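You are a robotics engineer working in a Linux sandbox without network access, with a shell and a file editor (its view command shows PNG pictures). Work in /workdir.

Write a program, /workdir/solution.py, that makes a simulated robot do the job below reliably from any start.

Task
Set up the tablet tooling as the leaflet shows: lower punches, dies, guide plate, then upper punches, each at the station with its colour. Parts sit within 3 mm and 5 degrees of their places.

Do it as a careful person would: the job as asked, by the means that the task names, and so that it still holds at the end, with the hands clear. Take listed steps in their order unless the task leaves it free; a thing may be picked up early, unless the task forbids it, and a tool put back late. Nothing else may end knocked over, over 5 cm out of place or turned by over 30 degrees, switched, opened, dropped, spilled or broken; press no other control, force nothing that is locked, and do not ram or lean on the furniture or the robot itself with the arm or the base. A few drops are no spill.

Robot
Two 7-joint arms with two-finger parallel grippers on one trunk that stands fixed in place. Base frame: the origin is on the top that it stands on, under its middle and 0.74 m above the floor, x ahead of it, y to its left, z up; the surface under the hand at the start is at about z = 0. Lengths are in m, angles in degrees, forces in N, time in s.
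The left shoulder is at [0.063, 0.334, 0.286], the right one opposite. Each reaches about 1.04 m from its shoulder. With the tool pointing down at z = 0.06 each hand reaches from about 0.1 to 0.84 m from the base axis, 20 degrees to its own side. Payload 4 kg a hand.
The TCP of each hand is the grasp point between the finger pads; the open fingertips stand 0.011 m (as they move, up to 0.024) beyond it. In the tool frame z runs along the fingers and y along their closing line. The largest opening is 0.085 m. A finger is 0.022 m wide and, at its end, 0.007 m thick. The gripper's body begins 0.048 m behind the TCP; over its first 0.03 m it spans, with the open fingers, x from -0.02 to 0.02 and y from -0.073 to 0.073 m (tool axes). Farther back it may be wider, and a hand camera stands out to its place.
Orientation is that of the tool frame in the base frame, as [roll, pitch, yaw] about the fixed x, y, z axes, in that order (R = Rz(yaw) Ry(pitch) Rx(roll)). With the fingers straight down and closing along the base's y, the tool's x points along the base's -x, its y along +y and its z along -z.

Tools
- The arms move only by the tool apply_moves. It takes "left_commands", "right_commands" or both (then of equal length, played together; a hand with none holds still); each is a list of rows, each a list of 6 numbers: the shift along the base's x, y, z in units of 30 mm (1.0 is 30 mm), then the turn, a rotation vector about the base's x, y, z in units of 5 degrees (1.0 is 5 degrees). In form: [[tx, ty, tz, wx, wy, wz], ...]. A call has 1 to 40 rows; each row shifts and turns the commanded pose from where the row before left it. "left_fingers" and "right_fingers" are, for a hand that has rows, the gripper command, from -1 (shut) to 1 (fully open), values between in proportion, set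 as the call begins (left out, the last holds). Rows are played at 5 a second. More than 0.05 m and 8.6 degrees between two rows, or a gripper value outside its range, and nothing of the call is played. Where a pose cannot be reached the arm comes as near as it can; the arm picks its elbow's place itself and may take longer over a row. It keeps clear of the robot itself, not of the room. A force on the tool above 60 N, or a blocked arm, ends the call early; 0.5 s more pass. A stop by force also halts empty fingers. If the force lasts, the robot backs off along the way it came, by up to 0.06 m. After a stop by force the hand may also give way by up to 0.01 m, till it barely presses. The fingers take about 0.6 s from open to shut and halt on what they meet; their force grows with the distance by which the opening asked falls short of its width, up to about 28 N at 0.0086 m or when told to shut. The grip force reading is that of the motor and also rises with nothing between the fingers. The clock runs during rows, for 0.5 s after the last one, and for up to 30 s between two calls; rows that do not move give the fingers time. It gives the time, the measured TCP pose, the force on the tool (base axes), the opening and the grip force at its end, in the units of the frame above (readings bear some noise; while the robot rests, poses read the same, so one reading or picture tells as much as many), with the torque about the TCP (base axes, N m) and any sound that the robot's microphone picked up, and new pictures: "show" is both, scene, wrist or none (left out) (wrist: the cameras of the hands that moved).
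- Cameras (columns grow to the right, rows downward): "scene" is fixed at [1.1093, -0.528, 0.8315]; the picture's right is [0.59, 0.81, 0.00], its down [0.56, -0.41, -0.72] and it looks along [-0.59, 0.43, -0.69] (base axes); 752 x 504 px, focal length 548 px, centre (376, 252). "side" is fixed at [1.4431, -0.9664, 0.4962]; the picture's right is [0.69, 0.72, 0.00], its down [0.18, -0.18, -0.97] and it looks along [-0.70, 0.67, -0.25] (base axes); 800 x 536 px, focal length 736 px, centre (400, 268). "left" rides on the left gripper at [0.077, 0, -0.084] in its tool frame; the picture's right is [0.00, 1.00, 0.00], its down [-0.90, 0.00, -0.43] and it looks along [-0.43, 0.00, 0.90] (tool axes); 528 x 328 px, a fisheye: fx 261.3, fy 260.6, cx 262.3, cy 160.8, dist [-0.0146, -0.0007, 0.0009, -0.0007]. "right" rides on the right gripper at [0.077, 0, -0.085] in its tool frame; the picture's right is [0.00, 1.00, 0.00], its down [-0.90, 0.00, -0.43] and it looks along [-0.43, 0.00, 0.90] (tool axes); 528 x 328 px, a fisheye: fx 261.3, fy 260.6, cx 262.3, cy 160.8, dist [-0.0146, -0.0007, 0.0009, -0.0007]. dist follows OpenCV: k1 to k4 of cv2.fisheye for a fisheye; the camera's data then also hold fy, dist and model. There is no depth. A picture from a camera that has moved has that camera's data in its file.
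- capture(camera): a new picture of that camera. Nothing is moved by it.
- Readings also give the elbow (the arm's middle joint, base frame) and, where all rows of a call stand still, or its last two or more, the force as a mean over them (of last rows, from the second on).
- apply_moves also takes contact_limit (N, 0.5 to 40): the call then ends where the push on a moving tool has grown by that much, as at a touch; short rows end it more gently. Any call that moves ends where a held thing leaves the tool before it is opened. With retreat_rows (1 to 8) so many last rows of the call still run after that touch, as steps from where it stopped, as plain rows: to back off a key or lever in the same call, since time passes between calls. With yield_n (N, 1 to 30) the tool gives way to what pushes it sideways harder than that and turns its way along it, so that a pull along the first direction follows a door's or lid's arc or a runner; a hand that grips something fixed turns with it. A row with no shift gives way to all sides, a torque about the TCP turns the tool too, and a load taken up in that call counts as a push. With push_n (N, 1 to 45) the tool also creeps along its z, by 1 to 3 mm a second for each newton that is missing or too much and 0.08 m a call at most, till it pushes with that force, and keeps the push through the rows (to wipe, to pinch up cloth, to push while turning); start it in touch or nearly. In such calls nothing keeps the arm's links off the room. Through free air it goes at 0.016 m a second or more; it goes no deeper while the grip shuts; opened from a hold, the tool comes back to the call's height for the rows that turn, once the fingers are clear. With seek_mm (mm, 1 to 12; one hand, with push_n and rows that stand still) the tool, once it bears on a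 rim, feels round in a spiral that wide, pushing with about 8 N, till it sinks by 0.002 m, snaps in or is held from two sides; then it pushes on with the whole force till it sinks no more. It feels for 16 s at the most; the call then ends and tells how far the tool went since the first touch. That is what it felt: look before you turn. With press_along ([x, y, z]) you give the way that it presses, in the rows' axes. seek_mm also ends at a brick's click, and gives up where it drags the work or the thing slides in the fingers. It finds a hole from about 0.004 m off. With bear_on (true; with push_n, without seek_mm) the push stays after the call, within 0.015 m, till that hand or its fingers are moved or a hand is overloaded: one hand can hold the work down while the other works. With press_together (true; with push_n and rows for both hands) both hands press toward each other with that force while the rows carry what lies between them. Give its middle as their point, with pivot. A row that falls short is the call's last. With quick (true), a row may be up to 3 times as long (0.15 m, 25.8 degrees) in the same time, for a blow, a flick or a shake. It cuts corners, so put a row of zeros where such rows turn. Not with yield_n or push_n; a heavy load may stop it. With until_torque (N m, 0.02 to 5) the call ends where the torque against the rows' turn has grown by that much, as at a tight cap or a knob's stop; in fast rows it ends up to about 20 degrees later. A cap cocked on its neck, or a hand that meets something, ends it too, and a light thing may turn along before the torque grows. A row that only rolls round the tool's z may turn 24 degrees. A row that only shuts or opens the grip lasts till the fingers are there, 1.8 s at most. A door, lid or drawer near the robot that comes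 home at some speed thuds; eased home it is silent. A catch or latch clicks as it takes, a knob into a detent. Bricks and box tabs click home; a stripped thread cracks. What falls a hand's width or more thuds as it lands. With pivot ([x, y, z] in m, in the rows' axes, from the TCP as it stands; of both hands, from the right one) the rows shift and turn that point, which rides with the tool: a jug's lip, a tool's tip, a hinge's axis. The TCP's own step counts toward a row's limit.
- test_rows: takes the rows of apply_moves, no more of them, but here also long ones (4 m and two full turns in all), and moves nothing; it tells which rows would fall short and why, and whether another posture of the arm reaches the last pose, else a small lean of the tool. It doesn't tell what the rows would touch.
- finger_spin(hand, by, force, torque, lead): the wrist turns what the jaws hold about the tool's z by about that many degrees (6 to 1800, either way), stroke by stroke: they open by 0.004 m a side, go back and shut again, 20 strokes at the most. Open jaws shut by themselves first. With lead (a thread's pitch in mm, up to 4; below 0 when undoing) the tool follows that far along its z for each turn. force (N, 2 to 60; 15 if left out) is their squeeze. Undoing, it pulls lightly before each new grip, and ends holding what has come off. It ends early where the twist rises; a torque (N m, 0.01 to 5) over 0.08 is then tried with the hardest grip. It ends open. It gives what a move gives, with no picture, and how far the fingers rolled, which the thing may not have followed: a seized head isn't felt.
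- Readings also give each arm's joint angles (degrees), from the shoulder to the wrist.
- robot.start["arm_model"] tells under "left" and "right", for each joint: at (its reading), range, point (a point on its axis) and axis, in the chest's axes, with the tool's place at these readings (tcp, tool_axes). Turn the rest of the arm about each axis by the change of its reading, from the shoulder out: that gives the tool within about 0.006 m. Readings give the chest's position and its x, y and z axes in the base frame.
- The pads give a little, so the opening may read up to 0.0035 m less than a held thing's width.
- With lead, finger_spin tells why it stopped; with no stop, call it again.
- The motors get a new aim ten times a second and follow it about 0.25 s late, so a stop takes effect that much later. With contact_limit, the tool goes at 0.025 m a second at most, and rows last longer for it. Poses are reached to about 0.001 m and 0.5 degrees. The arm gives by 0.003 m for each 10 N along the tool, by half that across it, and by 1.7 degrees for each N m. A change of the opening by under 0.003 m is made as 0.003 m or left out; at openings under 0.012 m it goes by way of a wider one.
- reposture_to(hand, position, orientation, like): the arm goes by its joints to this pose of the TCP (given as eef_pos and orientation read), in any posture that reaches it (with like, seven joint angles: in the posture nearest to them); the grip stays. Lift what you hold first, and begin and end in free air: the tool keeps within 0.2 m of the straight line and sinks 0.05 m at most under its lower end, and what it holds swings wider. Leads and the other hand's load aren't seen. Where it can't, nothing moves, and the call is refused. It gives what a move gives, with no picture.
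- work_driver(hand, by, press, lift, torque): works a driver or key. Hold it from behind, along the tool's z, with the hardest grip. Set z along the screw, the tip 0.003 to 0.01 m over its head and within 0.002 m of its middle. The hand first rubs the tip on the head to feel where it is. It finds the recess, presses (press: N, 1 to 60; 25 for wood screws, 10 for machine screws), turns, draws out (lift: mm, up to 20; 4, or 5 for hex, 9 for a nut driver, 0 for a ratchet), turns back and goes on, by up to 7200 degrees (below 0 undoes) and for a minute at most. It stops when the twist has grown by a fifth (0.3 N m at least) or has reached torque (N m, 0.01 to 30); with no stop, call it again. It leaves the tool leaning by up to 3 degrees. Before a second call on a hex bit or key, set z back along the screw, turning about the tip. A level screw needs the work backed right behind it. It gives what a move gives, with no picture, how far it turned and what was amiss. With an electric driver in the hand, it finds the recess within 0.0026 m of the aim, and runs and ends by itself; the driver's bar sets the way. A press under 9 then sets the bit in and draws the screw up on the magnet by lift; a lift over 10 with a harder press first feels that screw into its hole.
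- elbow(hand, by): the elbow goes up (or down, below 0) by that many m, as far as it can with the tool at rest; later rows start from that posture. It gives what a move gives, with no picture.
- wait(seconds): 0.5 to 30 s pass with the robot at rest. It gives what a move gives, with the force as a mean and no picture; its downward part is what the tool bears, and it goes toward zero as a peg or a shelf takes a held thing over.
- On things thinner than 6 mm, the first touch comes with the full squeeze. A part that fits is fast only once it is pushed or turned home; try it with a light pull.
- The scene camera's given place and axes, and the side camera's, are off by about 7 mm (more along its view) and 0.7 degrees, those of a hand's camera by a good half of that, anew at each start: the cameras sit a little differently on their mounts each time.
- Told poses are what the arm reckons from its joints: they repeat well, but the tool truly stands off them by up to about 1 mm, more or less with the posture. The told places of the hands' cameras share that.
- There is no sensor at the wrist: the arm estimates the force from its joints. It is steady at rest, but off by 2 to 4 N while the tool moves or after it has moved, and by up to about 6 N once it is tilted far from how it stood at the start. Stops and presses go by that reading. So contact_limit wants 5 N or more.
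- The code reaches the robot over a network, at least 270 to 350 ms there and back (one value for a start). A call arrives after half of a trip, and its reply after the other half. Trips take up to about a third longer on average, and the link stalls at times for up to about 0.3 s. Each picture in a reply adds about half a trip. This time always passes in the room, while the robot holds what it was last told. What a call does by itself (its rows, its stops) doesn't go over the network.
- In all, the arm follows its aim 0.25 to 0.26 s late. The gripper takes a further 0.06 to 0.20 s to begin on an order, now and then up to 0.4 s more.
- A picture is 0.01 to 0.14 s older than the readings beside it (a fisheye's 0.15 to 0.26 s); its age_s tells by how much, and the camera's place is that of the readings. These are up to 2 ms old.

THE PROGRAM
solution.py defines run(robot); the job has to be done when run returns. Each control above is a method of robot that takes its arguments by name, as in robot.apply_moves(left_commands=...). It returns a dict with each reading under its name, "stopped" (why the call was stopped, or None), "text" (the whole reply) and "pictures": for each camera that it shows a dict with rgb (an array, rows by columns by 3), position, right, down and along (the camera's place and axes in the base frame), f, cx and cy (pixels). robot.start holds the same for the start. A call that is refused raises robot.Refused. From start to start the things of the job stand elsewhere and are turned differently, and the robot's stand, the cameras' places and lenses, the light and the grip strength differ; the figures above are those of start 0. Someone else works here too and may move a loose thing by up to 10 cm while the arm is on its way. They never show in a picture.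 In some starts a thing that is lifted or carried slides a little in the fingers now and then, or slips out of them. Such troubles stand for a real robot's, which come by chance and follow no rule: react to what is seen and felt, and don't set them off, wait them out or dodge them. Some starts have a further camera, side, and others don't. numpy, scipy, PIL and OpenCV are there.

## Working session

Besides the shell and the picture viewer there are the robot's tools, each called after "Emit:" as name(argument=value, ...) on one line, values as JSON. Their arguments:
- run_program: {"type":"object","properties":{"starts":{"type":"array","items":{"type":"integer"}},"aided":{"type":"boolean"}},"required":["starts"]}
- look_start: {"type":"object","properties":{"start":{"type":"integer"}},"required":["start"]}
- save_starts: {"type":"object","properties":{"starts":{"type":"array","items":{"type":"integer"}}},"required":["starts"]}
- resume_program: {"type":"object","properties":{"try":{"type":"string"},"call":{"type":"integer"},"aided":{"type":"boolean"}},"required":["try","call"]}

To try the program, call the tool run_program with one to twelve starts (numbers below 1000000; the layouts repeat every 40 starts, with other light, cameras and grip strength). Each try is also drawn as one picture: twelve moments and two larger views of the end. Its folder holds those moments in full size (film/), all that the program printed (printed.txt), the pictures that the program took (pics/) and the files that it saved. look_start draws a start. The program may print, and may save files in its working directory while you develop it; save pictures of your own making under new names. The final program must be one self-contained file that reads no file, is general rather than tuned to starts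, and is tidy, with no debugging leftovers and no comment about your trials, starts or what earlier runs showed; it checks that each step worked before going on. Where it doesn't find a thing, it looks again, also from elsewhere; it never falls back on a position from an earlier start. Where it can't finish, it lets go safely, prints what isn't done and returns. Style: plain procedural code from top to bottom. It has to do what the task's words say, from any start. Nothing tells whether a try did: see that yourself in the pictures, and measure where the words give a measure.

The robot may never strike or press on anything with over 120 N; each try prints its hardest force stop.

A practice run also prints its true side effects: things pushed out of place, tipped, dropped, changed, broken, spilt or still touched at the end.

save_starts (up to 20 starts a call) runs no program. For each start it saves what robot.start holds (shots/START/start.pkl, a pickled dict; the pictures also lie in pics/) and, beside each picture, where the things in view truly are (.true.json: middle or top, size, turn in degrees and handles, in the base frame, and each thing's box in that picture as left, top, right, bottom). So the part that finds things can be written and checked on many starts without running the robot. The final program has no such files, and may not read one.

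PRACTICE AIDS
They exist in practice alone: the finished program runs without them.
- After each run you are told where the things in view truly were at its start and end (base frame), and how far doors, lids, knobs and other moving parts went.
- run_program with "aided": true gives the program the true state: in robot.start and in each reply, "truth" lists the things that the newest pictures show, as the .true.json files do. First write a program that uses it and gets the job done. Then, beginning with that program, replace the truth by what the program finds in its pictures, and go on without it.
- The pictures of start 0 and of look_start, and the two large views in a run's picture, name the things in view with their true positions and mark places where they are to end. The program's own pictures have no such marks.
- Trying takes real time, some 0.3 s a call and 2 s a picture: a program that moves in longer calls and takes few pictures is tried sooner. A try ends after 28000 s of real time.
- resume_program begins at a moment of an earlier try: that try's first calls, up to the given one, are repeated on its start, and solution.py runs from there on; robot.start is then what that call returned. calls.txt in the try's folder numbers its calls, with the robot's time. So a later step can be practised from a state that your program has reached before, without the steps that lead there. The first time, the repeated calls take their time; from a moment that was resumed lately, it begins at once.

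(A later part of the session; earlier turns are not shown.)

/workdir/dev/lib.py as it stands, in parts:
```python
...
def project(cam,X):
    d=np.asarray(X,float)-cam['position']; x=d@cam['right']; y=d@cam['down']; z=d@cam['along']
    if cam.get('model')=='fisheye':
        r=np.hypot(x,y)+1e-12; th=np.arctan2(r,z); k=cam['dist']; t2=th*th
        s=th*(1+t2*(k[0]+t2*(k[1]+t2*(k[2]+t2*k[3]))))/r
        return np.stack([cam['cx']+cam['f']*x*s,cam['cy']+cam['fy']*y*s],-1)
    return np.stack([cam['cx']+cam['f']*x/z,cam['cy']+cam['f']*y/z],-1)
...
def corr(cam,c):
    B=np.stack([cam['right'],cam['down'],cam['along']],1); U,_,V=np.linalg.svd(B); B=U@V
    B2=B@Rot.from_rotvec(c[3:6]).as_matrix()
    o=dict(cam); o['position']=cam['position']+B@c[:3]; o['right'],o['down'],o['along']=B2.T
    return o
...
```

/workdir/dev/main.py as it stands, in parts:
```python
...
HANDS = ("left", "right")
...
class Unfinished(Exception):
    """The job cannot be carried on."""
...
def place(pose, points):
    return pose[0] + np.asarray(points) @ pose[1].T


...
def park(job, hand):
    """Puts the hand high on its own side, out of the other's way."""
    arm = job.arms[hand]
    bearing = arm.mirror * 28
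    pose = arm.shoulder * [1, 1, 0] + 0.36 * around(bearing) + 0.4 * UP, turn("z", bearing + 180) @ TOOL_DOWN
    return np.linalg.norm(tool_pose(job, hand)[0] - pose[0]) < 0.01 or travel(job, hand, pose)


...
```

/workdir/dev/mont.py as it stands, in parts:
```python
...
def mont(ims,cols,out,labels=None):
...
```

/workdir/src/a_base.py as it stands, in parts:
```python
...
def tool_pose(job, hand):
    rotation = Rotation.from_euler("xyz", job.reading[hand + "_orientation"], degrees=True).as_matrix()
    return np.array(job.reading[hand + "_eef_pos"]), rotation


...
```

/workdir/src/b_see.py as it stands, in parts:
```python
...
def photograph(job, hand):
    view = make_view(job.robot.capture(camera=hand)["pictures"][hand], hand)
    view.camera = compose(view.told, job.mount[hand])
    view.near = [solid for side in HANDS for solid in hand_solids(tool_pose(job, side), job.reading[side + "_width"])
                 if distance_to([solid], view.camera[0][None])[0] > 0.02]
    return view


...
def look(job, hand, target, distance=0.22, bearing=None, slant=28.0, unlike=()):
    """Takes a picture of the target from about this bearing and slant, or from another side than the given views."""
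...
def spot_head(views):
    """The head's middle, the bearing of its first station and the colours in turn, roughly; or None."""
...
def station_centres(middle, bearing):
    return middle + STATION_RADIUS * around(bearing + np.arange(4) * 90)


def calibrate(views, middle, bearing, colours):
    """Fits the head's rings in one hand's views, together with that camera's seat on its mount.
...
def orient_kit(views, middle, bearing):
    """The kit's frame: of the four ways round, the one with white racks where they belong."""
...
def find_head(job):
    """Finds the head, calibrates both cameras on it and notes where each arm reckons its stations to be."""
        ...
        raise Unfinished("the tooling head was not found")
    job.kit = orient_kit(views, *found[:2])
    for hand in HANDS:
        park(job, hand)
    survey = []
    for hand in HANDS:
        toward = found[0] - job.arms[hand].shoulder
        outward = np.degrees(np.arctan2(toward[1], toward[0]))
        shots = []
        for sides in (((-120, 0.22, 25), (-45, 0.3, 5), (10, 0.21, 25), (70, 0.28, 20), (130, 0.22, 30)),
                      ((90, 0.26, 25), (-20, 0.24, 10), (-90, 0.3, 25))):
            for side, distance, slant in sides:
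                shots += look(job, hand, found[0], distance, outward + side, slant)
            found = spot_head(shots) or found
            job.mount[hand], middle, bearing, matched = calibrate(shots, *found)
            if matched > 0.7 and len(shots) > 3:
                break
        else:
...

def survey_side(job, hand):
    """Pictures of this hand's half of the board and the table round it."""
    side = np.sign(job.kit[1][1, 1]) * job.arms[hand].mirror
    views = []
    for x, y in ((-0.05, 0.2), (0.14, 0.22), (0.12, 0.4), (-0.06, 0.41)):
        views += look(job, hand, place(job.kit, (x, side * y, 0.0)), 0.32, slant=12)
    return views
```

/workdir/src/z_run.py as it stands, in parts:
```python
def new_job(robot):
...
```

```bash
cd /workdir && cat dev/mont.py dev/lib.py && cat > dev/rec.py <<'EOF'
import pickle,cv2,numpy as np
def load(path):
    out=[]
    with open(path+'/rec.pkl','rb') as f:
        while True:
            try: name,kw,r=pickle.load(f)
            except EOFError: break
            if isinstance(r,dict) and r.get('pictures'):
                for c,p in r['pictures'].items(): p['rgb']=cv2.imdecode(p['rgb'],1)
            out.append((name,kw,r))
    return out
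EOF
cat > dev/showrec.py <<'EOF'
import sys; sys.path.insert(0,'/workdir/dev')
from rec import *; from mont import mont
R=load(sys.argv[1]); ims=[];lab=[]
for i,(n,kw,r) in enumerate(R):
    if n=='capture': ims.append(r['pictures'][kw['camera']]['rgb']); lab.append('%d %s'%(i,kw['camera']))
a=int(sys.argv[3]) if len(sys.argv)>3 else 0; b=int(sys.argv[4]) if len(sys.argv)>4 else len(ims)
mont(ims[a:b],3 if b-a<=12 else 4,sys.argv[2],lab[a:b]); print(len(ims))
EOF
python3 dev/showrec.py runs/007_start0 v/s.png; cat runs/007_start0/calls.txt | cut -c1-150 | head -50
```

```text
import cv2,numpy as np,sys
def mont(ims,cols,out,labels=None):
    h=max(i.shape[0] for i in ims); w=max(i.shape[1] for i in ims)
    rows=(len(ims)+cols-1)//cols
    M=np.zeros((rows*h,cols*w,3),np.uint8)
    for k,i in enumerate(ims):
        i=i.copy()
        if labels: cv2.putText(i,str(labels[k]),(4,16),0,0.5,(0,255,255),1)
        M[k//cols*h:k//cols*h+i.shape[0],k%cols*w:k%cols*w+i.shape[1]]=i
    cv2.imwrite(out,M)
if __name__=='__main__':
    fs=sys.argv[3:]
    mont([cv2.imread(f) for f in fs],int(sys.argv[2]),sys.argv[1],[f.split('/')[-1] for f in fs])
import numpy as np, pickle
from scipy.spatial.transform import Rotation as Rot
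def R_of(o): return Rot.from_euler('xyz',o,degrees=True).as_matrix()
def rpy(R): return [float(a) for a in Rot.from_matrix(R).as_euler('xyz',degrees=True)]
def Rz(a): return Rot.from_euler('z',a,degrees=True).as_matrix()
def Ry(a): return Rot.from_euler('y',a,degrees=True).as_matrix()
def Rx(a): return Rot.from_euler('x',a,degrees=True).as_matrix()
DOWN=np.diag([-1.,1,-1])
def skew(a): return np.array([[0,-a[2],a[1]],[a[2],0,-a[0]],[-a[1],a[0],0]])
class Arm:
    def __init__(s,start,h):
        m=start['arm_model'][h]; C=np.array(start['chest axes']).T; c=np.array(start['chest position'])
        s.q0=np.radians(m['at']); s.rng=np.radians(m['range']); s.pt=np.array(m['point'])@C.T+c; ax=np.array(m['axis'])@C.T
        s.ax=ax/np.linalg.norm(ax,axis=1)[:,None]; s.tcp=C@m['tcp']+c; s.R=C@np.array(m['tool_axes']).T
        s.K=[skew(a) for a in s.ax]; s.h=h
    def fk(s,q):
        R=np.eye(3); t=np.zeros(3); P=[];A=[]
        for i in range(7):
            P.append(R@s.pt[i]+t); A.append(R@s.ax[i])
            d=q[i]-s.q0[i]; Ri=np.eye(3)+np.sin(d)*s.K[i]+(1-np.cos(d))*s.K[i]@s.K[i]
            t=t+R@(s.pt[i]-Ri@s.pt[i]); R=R@Ri
        return R@s.tcp+t,R@s.R,np.array(P),np.array(A)
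    def ik(s,p,R,q,it=60):
        q=np.array(q,float)
        for k in range(it):
            pc,Rc,P,A=s.fk(q)
            e=np.r_[p-pc,Rot.from_matrix(R@Rc.T).as_rotvec()*0.3]
            J=np.vstack([np.cross(A,pc-P).T,A.T*0.3])
            Ji=J.T@np.linalg.inv(J@J.T+1e-4*np.eye(6))
            g=np.zeros(7); g[2]=-q[2]*0.5
            d=Ji@e+(np.eye(7)-Ji@J)@g*(k<it-8)
            q+=d*min(1,0.4/max(1e-9,abs(d).max()))
        q=(q+np.pi)%(2*np.pi)-np.pi
        return q,np.linalg.norm(e),np.degrees(np.min(np.minimum(q-s.rng[:,0],s.rng[:,1]-q)))
def project(cam,X):
    d=np.asarray(X,float)-cam['position']; x=d@cam['right']; y=d@cam['down']; z=d@cam['along']
    if cam.get('model')=='fisheye':
        r=np.hypot(x,y)+1e-12; th=np.arctan2(r,z); k=cam['dist']; t2=th*th
        s=th*(1+t2*(k[0]+t2*(k[1]+t2*(k[2]+t2*k[3]))))/r
        return np.stack([cam['cx']+cam['f']*x*s,cam['cy']+cam['fy']*y*s],-1)
    return np.stack([cam['cx']+cam['f']*x/z,cam['cy']+cam['f']*y/z],-1)
def rays(cam,uv):
    uv=np.asarray(uv,float); x=(uv[...,0]-cam['cx'])/cam['f']; y=(uv[...,1]-cam['cy'])/cam.get('fy',cam['f'])
    if cam.get('model')=='fisheye':
        r=np.hypot(x,y)+1e-12; th=r.copy(); k=cam['dist']
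        for _ in range(5):
            t2=th*th; th=r/(1+t2*(k[0]+t2*(k[1]+t2*(k[2]+t2*k[3]))))
        x,y,z=x*np.sin(th)/r,y*np.sin(th)/r,np.cos(th)
    else: z=np.ones_like(x)
    d=x[...,None]*cam['right']+y[...,None]*cam['down']+z[...,None]*cam['along']
    return d/np.linalg.norm(d,axis=-1,keepdims=True)
def corr(cam,c):
    B=np.stack([cam['right'],cam['down'],cam['along']],1); U,_,V=np.linalg.svd(B); B=U@V
    B2=B@Rot.from_rotvec(c[3:6]).as_matrix()
    o=dict(cam); o['position']=cam['position']+B@c[:3]; o['right'],o['down'],o['along']=B2.T
    return o
def rect(cam,o,a,b,ra,rb,ppm=6,grid=10):
    import cv2
    A,B=np.meshgrid(np.arange(ra[0],ra[1],1/ppm),np.arange(rb[1],rb[0],-1/ppm))
    X=np.array(o)+1e-3*(A[...,None]*np.array(a)+B[...,None]*np.array(b))
    u=project(cam,X).astype(np.float32)
    im=cv2.remap(np.ascontiguousarray(cam['rgb'][...,::-1]),u[...,0],u[...,1],cv2.INTER_CUBIC)
    ov=im.copy()
    for t in range(int(np.ceil(ra[0]/grid))*grid,ra[1],grid):
        x=int((t-ra[0])*ppm); cv2.line(ov,(x,0),(x,9999),(0,255,255),1); cv2.putText(im,str(t),(x+2,im.shape[0]-4),0,0.35,(0,255,0),1);cv2.putText(ov,str(t),(x+2,im.shape[0]-4),0,0.35,(0,255,0),1)
    for t in range(int(np.ceil(rb[0]/grid))*grid,rb[1],grid):
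        y=int((rb[1]-t)*ppm); cv2.line(ov,(0,y),(9999,y),(0,255,255),1); cv2.putText(im,str(t),(2,y-2),0,0.35,(0,255,0),1);cv2.putText(ov,str(t),(2,y-2),0,0.35,(0,255,0),1)
    return cv2.addWeighted(im,0.7,ov,0.3,0)
18
1 8.9 s reposture_to
2 16.6 s reposture_to
3 23.7 s reposture_to
4 24.0 s capture
5 27.9 s reposture_to
6 28.2 s capture
7 32.9 s reposture_to
8 33.3 s capture
9 37.4 s reposture_to
10 37.7 s capture
11 42.1 s reposture_to
12 42.4 s capture
13 46.1 s reposture_to
14 46.5 s capture
15 49.3 s reposture_to
16 49.7 s capture
17 51.9 s reposture_to
18 52.2 s capture
19 55.0 s reposture_to
20 55.3 s capture
21 62.1 s reposture_to
22 68.8 s reposture_to
23 69.2 s capture
24 72.1 s reposture_to
25 72.4 s capture
26 78.2 s reposture_to
27 78.5 s capture
28 82.6 s reposture_to
29 82.9 s capture
30 87.3 s reposture_to
31 87.7 s capture
32 91.5 s reposture_to
33 91.8 s capture
34 95.1 s reposture_to
35 95.4 s capture
36 98.3 s reposture_to
37 98.6 s capture
38 101.6 s reposture_to
39 102.0 s capture
40 110.7 s reposture_to
```

View /workdir/v/s.png

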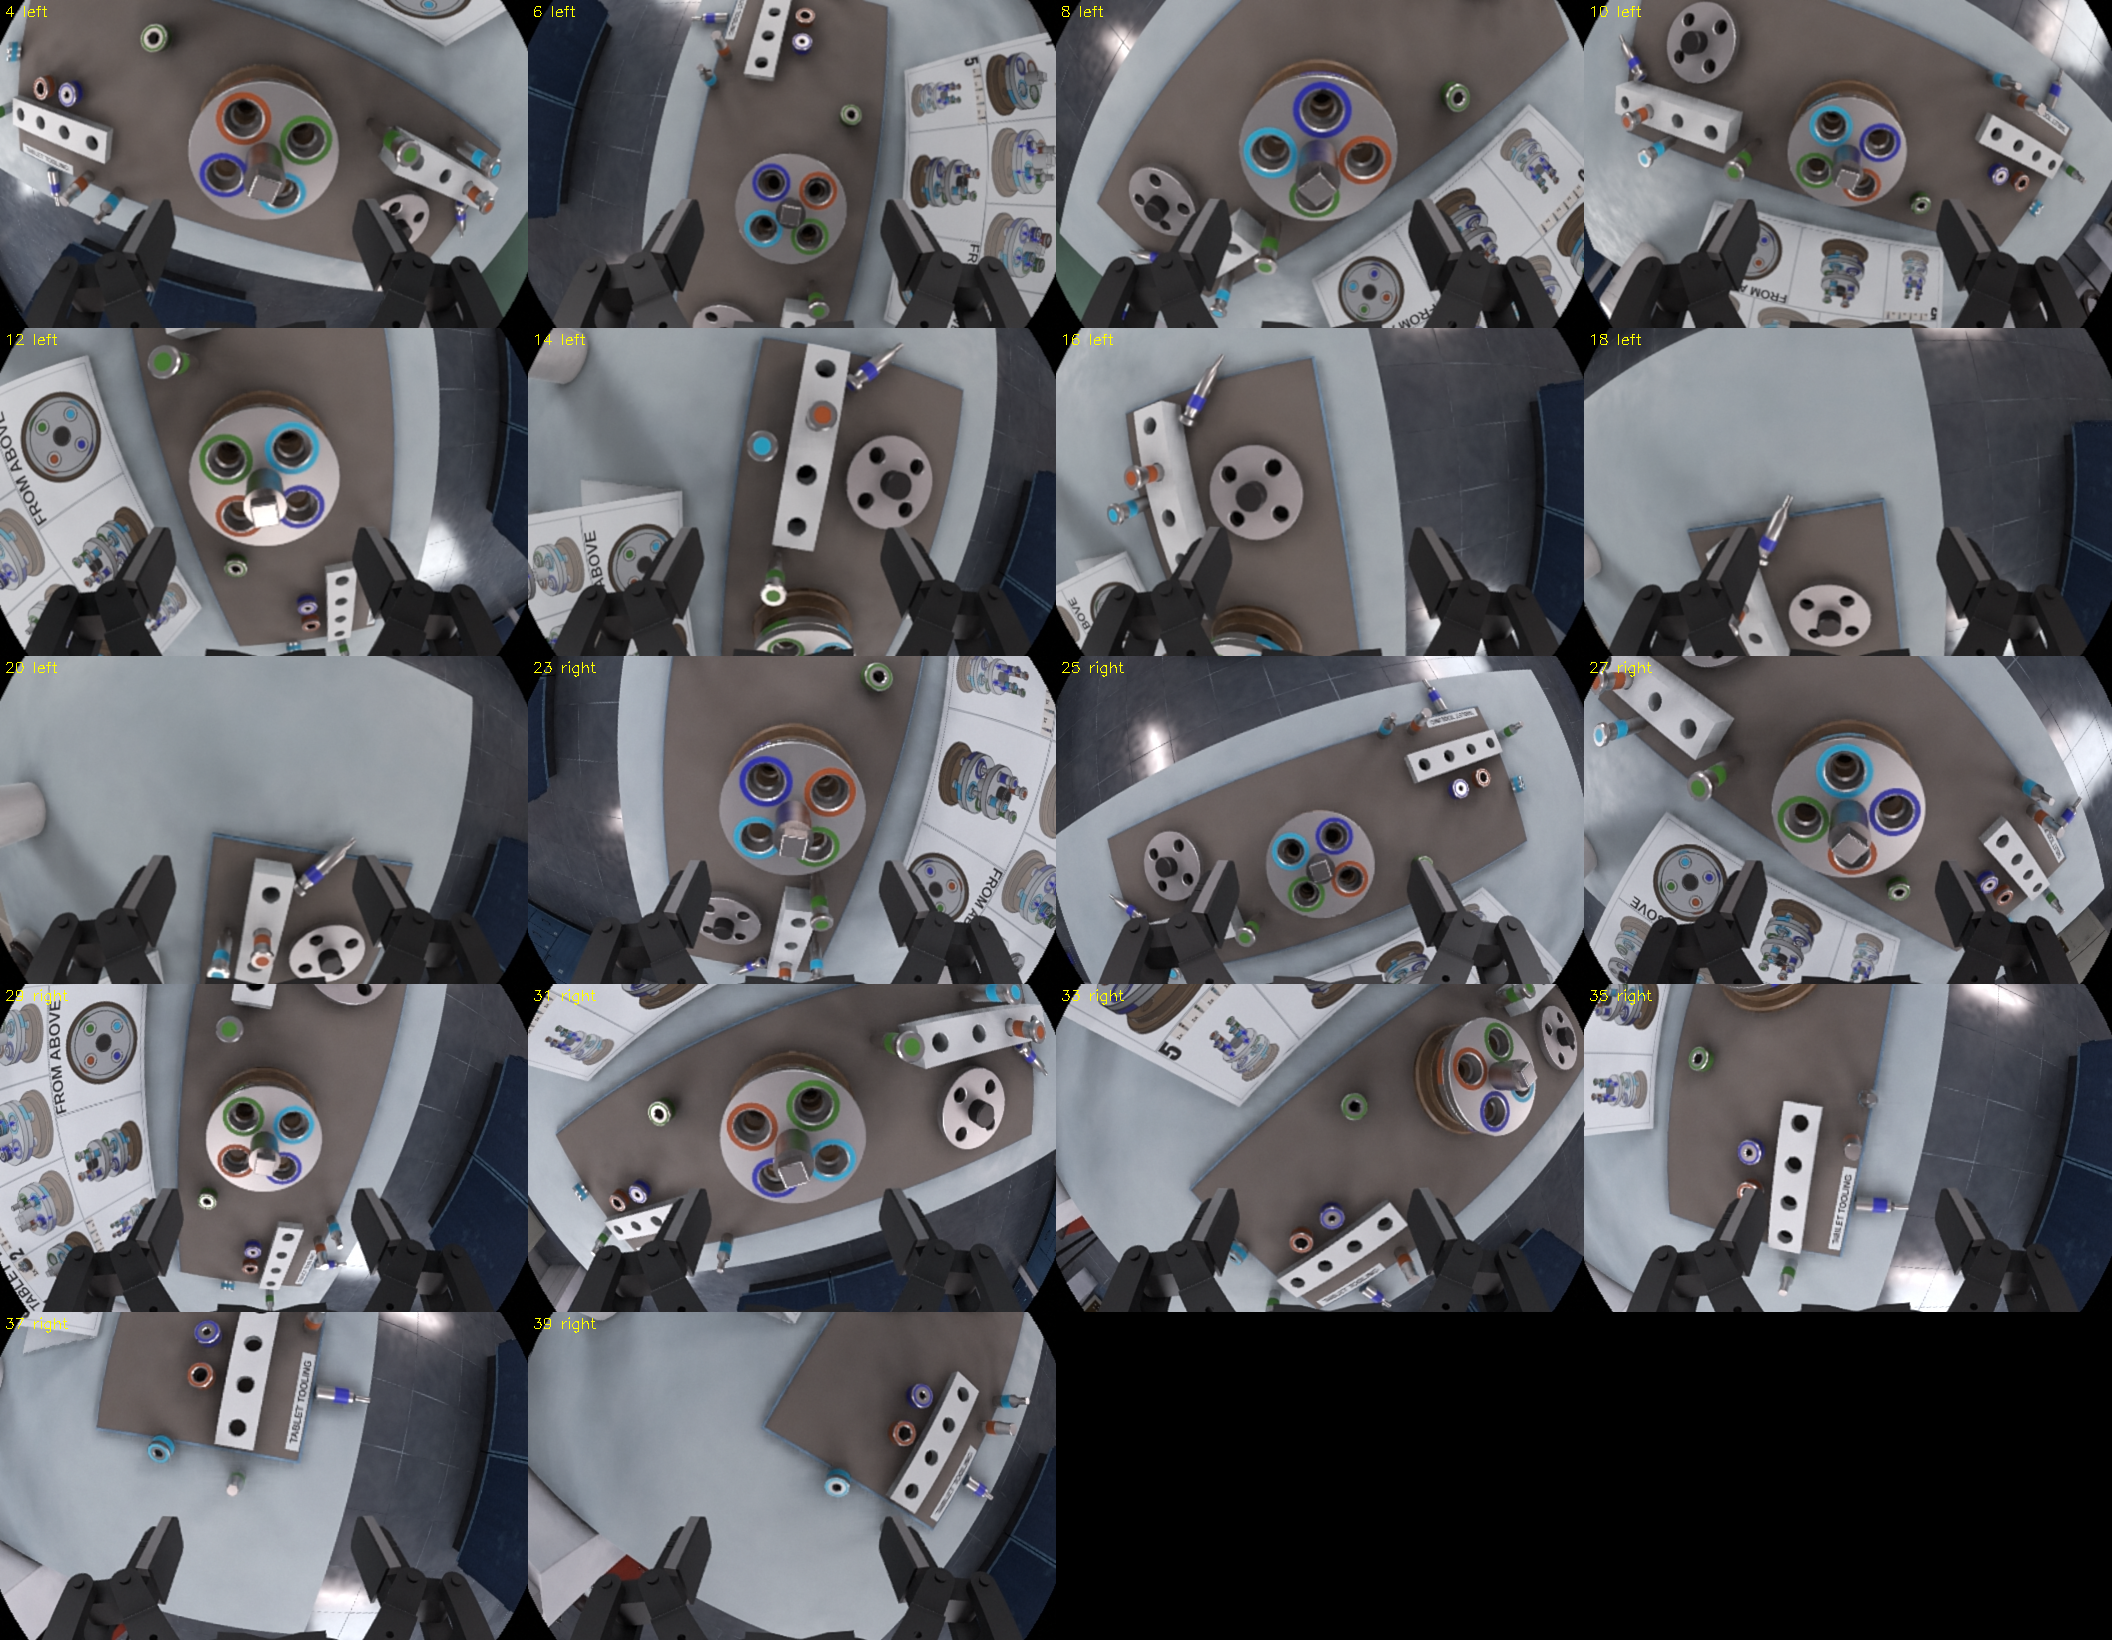

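```bash
cd /workdir && sed -i "s/\['rgb'\]); lab/['rgb'][...,::-1]); lab/" dev/showrec.py && cat >> dev/rec.py <<'EOF'
def views_of(M,R):
    """rebuild job + views from a recording"""
    class Rb: start=R[0][2]
    job=M.new_job(Rb); V=[]
    for i,(n,kw,r) in enumerate(R):
        if not isinstance(r,dict): continue
        if n=='capture':
            h=kw['camera']
            class Rc:
                capture=staticmethod(lambda camera: r)
            job.robot=Rc
            v=M.photograph(job,h); v.idx=i; v.rgb=r['pictures'][h]['rgb']; v.truth=r.get('truth'); v.tool=M.tool_pose(job,h); v.width=job.reading[h+'_width']; V.append(v)
        elif 'left_eef_pos' in r: job.reading=r
    return job,V
EOF
cat > dev/t_cal.py <<'EOF'
import sys; sys.path.insert(0,'/workdir/dev')
from rec import *; import main as M
np.set_printoptions(precision=2,suppress=True)
for p in sys.argv[1:]:
    R=load(p); job,V=views_of(M,R)
    T={t['name']:t for t in R[0][2]['truth']}
    print(p,T['tooling head'])
    for h in M.HANDS:
        W=[v for v in V if v.hand==h]
        for sub in (W[:5],W):
            for v in W: v.camera=v.told
            f=M.spot_head(W[:5]); m,mid,b,ok=M.calibrate(sub,*f)
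            print(h,len(sub),m[0]*1e3,np.degrees(cv2.Rodrigues(m[1])[0].ravel()),mid*1e3,'%.2f %.2f'%(b,ok))
EOF
python3 dev/t_cal.py runs/007_start0 runs/007_start7; python3 - <<'EOF'
import sys; sys.path.insert(0,'/workdir/dev')
from rec import *
R=load('/workdir/runs/007_start0')
for t in R[0][2]['truth']: print(t)
print(R[4][2].keys())
EOF
```

```text
runs/007_start0 {'name': 'tooling head', 'centre': [0.515, -0.025, 0.074], 'size': [0.144, 0.144, 0.13], 'yaw': 90.0, 'tilt': 0, 'foot_top_z': [0.009, 0.139]}
left 5 [-0.44  4.59  4.02] [ 0.48 -0.08 -0.15] [514.82 -24.9   89.67] 45.17 0.96
left 9 [-0.61  4.36  4.11] [ 0.44 -0.04 -0.06] [514.83 -24.9   89.54] 45.09 0.97
right 5 [-2.42 -0.49 -1.53] [-0.16  0.09 -0.24] [514.64 -24.88  88.66] 45.03 1.00
right 9 [-3.37 -0.01 -2.01] [-0.04  0.32 -0.03] [514.65 -24.91  88.63] 44.86 0.98
runs/007_start7 {'name': 'tooling head', 'centre': [0.488, 0.028, 0.074], 'size': [0.144, 0.144, 0.13], 'yaw': 135.0, 'tilt': 0, 'foot_top_z': [0.009, 0.139]}
left 5 [-1.41  3.84 -2.14] [0.04 0.06 0.16] [488.26  27.6   90.66] 0.02 0.99
left 9 [-1.28  3.88 -2.12] [0.05 0.03 0.1 ] [488.26  27.6   90.67] 0.08 0.87
right 5 [-4.85 -0.75 -6.31] [-0.27 -0.05  0.23] [487.76  27.75  89.46] -0.75 0.99
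right 9 [-3.62 -0.51 -6.67] [-0.21 -0.36 -0.59] [487.74  27.66  89.25] 0.04 0.95
{'name': 'red lower punch', 'centre': [0.712, -0.312, 0.01], 'size': [0.019, 0.019, 0.07], 'yaw': 95.0, 'tilt': 90, 'foot_top_z': [-0.003, 0.022]}
{'name': 'red die', 'centre': [0.54, -0.269, 0.02], 'size': [0.03, 0.03, 0.022], 'yaw': 164.0, 'tilt': 0, 'foot_top_z': [0.009, 0.031]}
{'name': 'red upper punch', 'centre': [0.538, 0.343, 0.019], 'size': [0.025, 0.025, 0.095], 'yaw': -38.0, 'tilt': 87, 'foot_top_z': [0.002, 0.036]}
{'name': 'yellow lower punch', 'centre': [0.665, -0.184, 0.044], 'size': [0.019, 0.019, 0.07], 'yaw': -98.0, 'tilt': 0, 'foot_top_z': [0.009, 0.079]}
{'name': 'yellow die', 'centre': [0.507, -0.414, 0.017], 'size': [0.03, 0.03, 0.022], 'yaw': -80.0, 'tilt': 31, 'foot_top_z': [-0.002, 0.035]}
{'name': 'yellow upper punch', 'centre': [0.432, 0.222, 0.057], 'size': [0.025, 0.025, 0.095], 'yaw': 162.0, 'tilt': 0, 'foot_top_z': [0.009, 0.104]}
{'name': 'green lower punch', 'centre': [0.605, -0.435, 0.035], 'size': [0.019, 0.019, 0.07], 'yaw': -24.0, 'tilt': 0, 'foot_top_z': [0.0, 0.07]}
{'name': 'green die', 'centre': [0.452, -0.165, 0.02], 'size': [0.03, 0.03, 0.022], 'yaw': 165.0, 'tilt': 0, 'foot_top_z': [0.009, 0.031]}
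{'name': 'green upper punch', 'centre': [0.462, 0.089, 0.057], 'size': [0.025, 0.025, 0.095], 'yaw': 108.0, 'tilt': 0, 'foot_top_z': [0.009, 0.104]}
{'name': 'blue lower punch', 'centre': [0.657, -0.236, 0.044], 'size': [0.019, 0.019, 0.07], 'yaw': 165.0, 'tilt': 0, 'foot_top_z': [0.009, 0.079]}
{'name': 'blue die', 'centre': [0.543, -0.322, 0.02], 'size': [0.03, 0.03, 0.022], 'yaw': -63.0, 'tilt': 0, 'foot_top_z': [0.009, 0.031]}
{'name': 'blue upper punch', 'centre': [0.475, 0.255, 0.057], 'size': [0.025, 0.025, 0.095], 'yaw': 90.0, 'tilt': 0, 'foot_top_z': [0.009, 0.104]}
{'name': 'punch guide plate', 'centre': [0.579, 0.205, 0.028], 'size': [0.112, 0.112, 0.038], 'yaw': -93.0, 'tilt': 0, 'foot_top_z': [0.009, 0.047]}
{'name': 'tooling leaflet', 'centre': [0.25, -0.069, 0.133], 'size': [0.42, 0.193, 0.265], 'yaw': 95.0, 'tilt': 0, 'foot_top_z': [0.0, 0.265]}
{'name': 'tooling head', 'centre': [0.515, -0.025, 0.074], 'size': [0.144, 0.144, 0.13], 'yaw': 90.0, 'tilt': 0, 'foot_top_z': [0.009, 0.139]}
{'name': 'tooling kit board', 'centre': [0.535, -0.025, 0.028], 'size': [0.76, 0.28, 0.055], 'yaw': 90.0, 'tilt': 0, 'foot_top_z': [0.0, 0.055]}
dict_keys(['stopped', 'text', 'taken', 'truth', 'pictures'])
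```

```bash
cd /workdir && python3 - <<'EOF'
import pickle
for r in ('004','005','006'):
    E=pickle.load(open(f'runs/{r}_start0/ex.pkl','rb'))
    print(r,[(i,e[0],e[1]) for i,e in enumerate(E)])
print(pickle.load(open('dev/cal0.pkl','rb')))
EOF
ls v
```

```text
004 [(0, 'head', 'right'), (1, 'head', 'right'), (2, 'head', 'right'), (3, 'head', 'right'), (4, 'head', 'right'), (5, 'head', 'right'), (6, 'head', 'right'), (7, 'head', 'right'), (8, 'head', 'right'), (9, 'head', 'right'), (10, 'head', 'right'), (11, 'head', 'right'), (12, 'red lower punch', 'right'), (13, 'red lower punch', 'right'), (14, 'red lower punch', 'right'), (15, 'blue lower punch', 'right'), (16, 'blue lower punch', 'right'), (17, 'blue lower punch', 'right'), (18, 'red die', 'right'), (19, 'red die', 'right'), (20, 'red die', 'right'), (21, 'yellow die', 'right'), (22, 'yellow die', 'right'), (23, 'yellow die', 'right'), (24, 'head', 'left'), (25, 'head', 'left'), (26, 'head', 'left'), (27, 'head', 'left'), (28, 'head', 'left'), (29, 'punch guide plate', 'left'), (30, 'punch guide plate', 'left'), (31, 'punch guide plate', 'left'), (32, 'red upper punch', 'left'), (33, 'red upper punch', 'left'), (34, 'red upper punch', 'left'), (35, 'blue upper punch', 'left'), (36, 'blue upper punch', 'left'), (37, 'blue upper punch', 'left'), (38, 'grip', 'right'), (39, 'grip', 'right')]
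005 [(0, 'grip side', 'right'), (1, 'grip 0.085', 'right'), (2, 'grip 0.045', 'right'), (3, 'grip 0.030', 'right'), (4, 'grip 0.000', 'right'), (5, 'pre', 'right'), (6, 'held', 'right'), (7, 'over', 'right'), (8, 'done', 'right'), (9, 'pre', 'right'), (10, 'held', 'right'), (11, 'over', 'right'), (12, 'done', 'right'), (13, 'pre', 'right'), (14, 'held', 'right'), (15, 'over', 'right'), (16, 'done', 'right'), (17, 'pre', 'right'), (18, 'held', 'right'), (19, 'over', 'right'), (20, 'done', 'right'), (21, 'pre', 'right'), (22, 'held', 'right'), (23, 'over', 'right'), (24, 'done', 'right')]
006 [(0, 'pre', 'right'), (1, 'held', 'right'), (2, 'horiz', 'right'), (3, 'ho pre', 'left'), (4, 'ho at', 'left'), (5, 'ho held', 'left'), (6, 'ho held', 'right'), (7, 'over', 'left'), (8, 'done', 'left'), (9, 'pre', 'left'), (10, 'held', 'left'), (11, 'under', 'right'), (12, 'held', 'left'), (13, 'over', 'left'), (14, 'done', 'left'), (15, 'pre', 'left'), (16, 'held', 'left'), (17, 'over', 'left'), (18, 'done', 'left'), (19, 'pre', 'left'), (20, 'held', 'left'), (21, 'over', 'left'), (22, 'done', 'left'), (23, 'side', 'right')]
{'right': array([ 5.14703041e-01, -2.47954098e-02,  8.85257772e-02,  7.83957010e-01,
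        3.79976736e-02,  2.15665956e-02, -2.85587109e-03, -7.07661213e-04,
       -1.70396557e-03, -3.24691190e-03,  3.52869758e-03, -1.78004570e-03]), 'left': array([ 5.14794470e-01, -2.50316456e-02,  8.40467169e-02,  7.81959184e-01,
        3.79984819e-02,  2.15041990e-02, -1.31334189e-04,  1.08969257e-03,
        9.21401251e-03,  4.44225814e-03, -2.00699218e-03,  2.08936080e-03])}
a.png
b.png
m0.png
m1.png
m2.png
s.png
```

```bash
cd /workdir && cat > dev/t_zoom.py <<'EOF'
import sys; sys.path.insert(0,'/workdir/dev')
import pickle,cv2,numpy as np
from lib import *; from mont import mont
E=pickle.load(open('runs/004_start0/ex.pkl','rb')); cal=pickle.load(open('dev/cal0.pkl','rb'))
T={'red lower punch':[0.712,-0.312,0.01],'blue lower punch':[0.657,-0.236,0.044],'red die':[0.54,-0.269,0.02],'yellow die':[0.507,-0.414,0.017],'punch guide plate':[0.579,0.205,0.028],'red upper punch':[0.538,0.343,0.019],'blue upper punch':[0.475,0.255,0.057]}
ims=[]
for i in [12,13,14,15,16,17,18,19,20,21,22,23,29,30,31,32,33,34,35,36]:
    tag,h,r,cam=E[i]; c=corr(cam,cal[h][6:]); u=project(c,T[tag]); s=95 if 'plate' in tag or 'upper' in tag else 60
    k=420/(2*s); A=np.array([[k,0,210-k*u[0]],[0,k,210-k*u[1]]])
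    ims.append(cv2.warpAffine(np.ascontiguousarray(cam['rgb'][...,::-1]),A,(420,420),flags=cv2.INTER_CUBIC))
mont(ims,5,'v/s.png')
EOF
python3 dev/t_zoom.py
```

```text
(no output)
```

View /workdir/v/s.png

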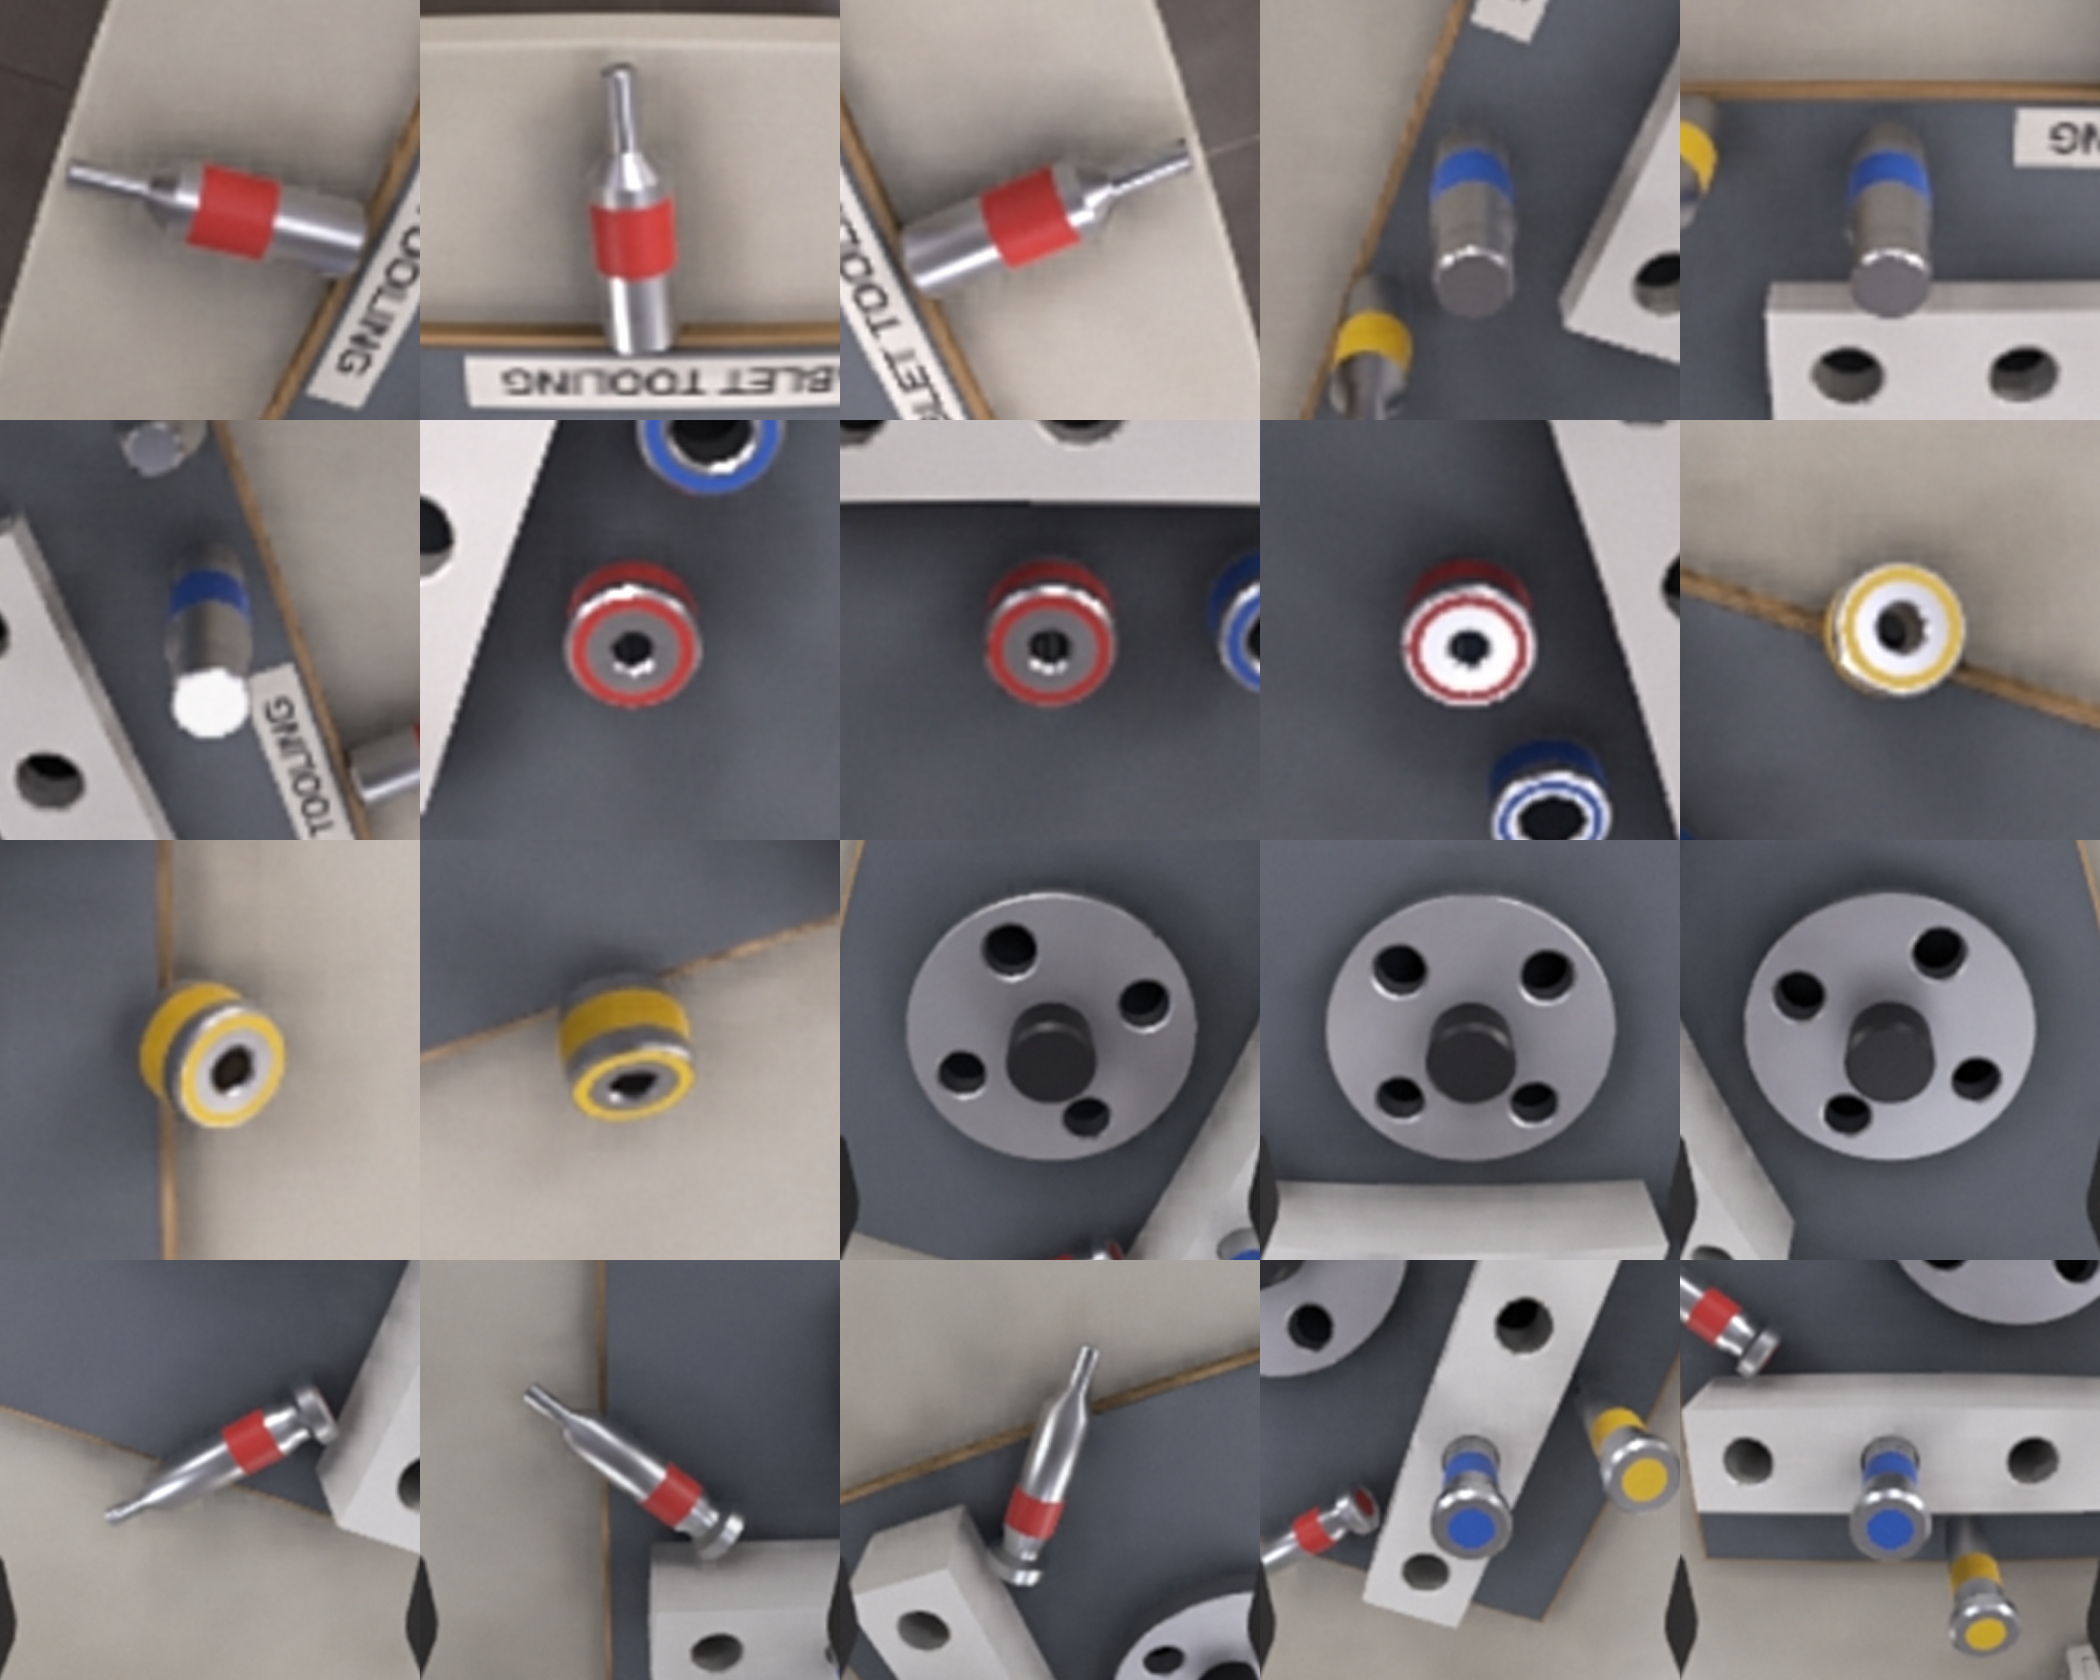

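```bash
cd /workdir && cat > dev/build.py <<'EOF'
import glob,sys
s=''.join(open(f).read() for f in sorted(glob.glob('/workdir/src/*.py')))
open('/workdir/dev/main.py','w').write(s)
for a in sys.argv[1:]:
    if a.startswith('exp='): s+='\n\n'+open('/workdir/dev/exp_%s.py'%a[4:]).read()
if 'dev' in sys.argv: s+=open('/workdir/dev/wrap.py').read()
if 'only' not in sys.argv: open('/workdir/solution.py','w').write(s)
EOF
python3 - <<'EOF'
p='/workdir/src/b_see.py'; s=open(p).read()
old=s[s.index("        shots = []\n        for sides in"):s.index("def survey_side")]
new='''        shots, beside = [], []
        for sides in (((-120, 0.22, 25), (-45, 0.3, 5), (10, 0.21, 25), (70, 0.28, 20), (130, 0.22, 30)),
                      ((90, 0.26, 25), (-20, 0.24, 10), (-90, 0.3, 25))):
            for side, distance, slant in sides:
                shots += look(job, hand, found[0], distance, outward + side, slant)
            found = spot_head(shots) or found
            job.kit = orient_kit(shots + survey, *found[:2])
            beside = beside or survey_side(job, hand)
            job.mount[hand], middle, bearing, matched = calibrate(shots + beside, *found)
            if matched > 0.65 and len(shots) > 3:
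                break
        else:
            raise Unfinished("the head's rings could not be measured")
        found = middle, bearing, found[2]
        survey += shots + beside
        job.kit = orient_kit(survey, middle, bearing)
        job.stations[hand] = dict(zip(found[2], station_centres(middle, bearing)), middle=middle)
        park(job, hand)
    return survey


'''
s=s.replace(old,new)
s=s.replace('''    for x, y in ((-0.05, 0.2), (0.14, 0.22), (0.12, 0.4), (-0.06, 0.41)):
        views += look(job, hand, place(job.kit, (x, side * y, 0.0)), 0.32, slant=12)''','''    for x, y in ((-0.03, 0.2), (0.12, 0.2), (0.12, 0.37), (-0.04, 0.37), (0.04, 0.29)):
        views += look(job, hand, place(job.kit, (x, side * y, 0.0)), 0.3, slant=22, unlike=views[-1:])''')
open(p,'w').write(s)
EOF
cat > dev/exp_collect.py <<'EOF'
def run(robot):
    job = new_job(robot)
    views = find_head(job)
    T = {t['name']: t for t in robot.start['truth']}
    for v in views: pass
    T.update({t['name']: t for t in robot.capture(camera='scene')['truth']})
    T = {n: t for n, t in T.items() if ('punch' in n or 'die' in n) and 'basket' not in n}
    for n, t in T.items():
        h = t['foot_top_z'][1]; r = t['size'][0] / 2 if t['tilt'] < 45 else 0.05
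        job.parts.append(SimpleNamespace(profile=np.array([(0, r), (h, r)]), pose=(np.array(t['centre']) * [1, 1, 0], np.eye(3))))
    for hand in HANDS:
        for n, t in T.items():
            if ('upper' in n or 'plate' in n) == (hand == 'left'):
                a = look(job, hand, np.array(t['centre']), 0.18, slant=33)
                b = look(job, hand, np.array(t['centre']), 0.18, slant=33, unlike=a)
                if not (a and b): print('no look', n)
        park(job, hand)
    print({h: np.round(job.stations[h]['middle'] * 1000, 1).tolist() for h in HANDS})
EOF
python3 dev/build.py dev exp=collect
```

```text
(no output)
```

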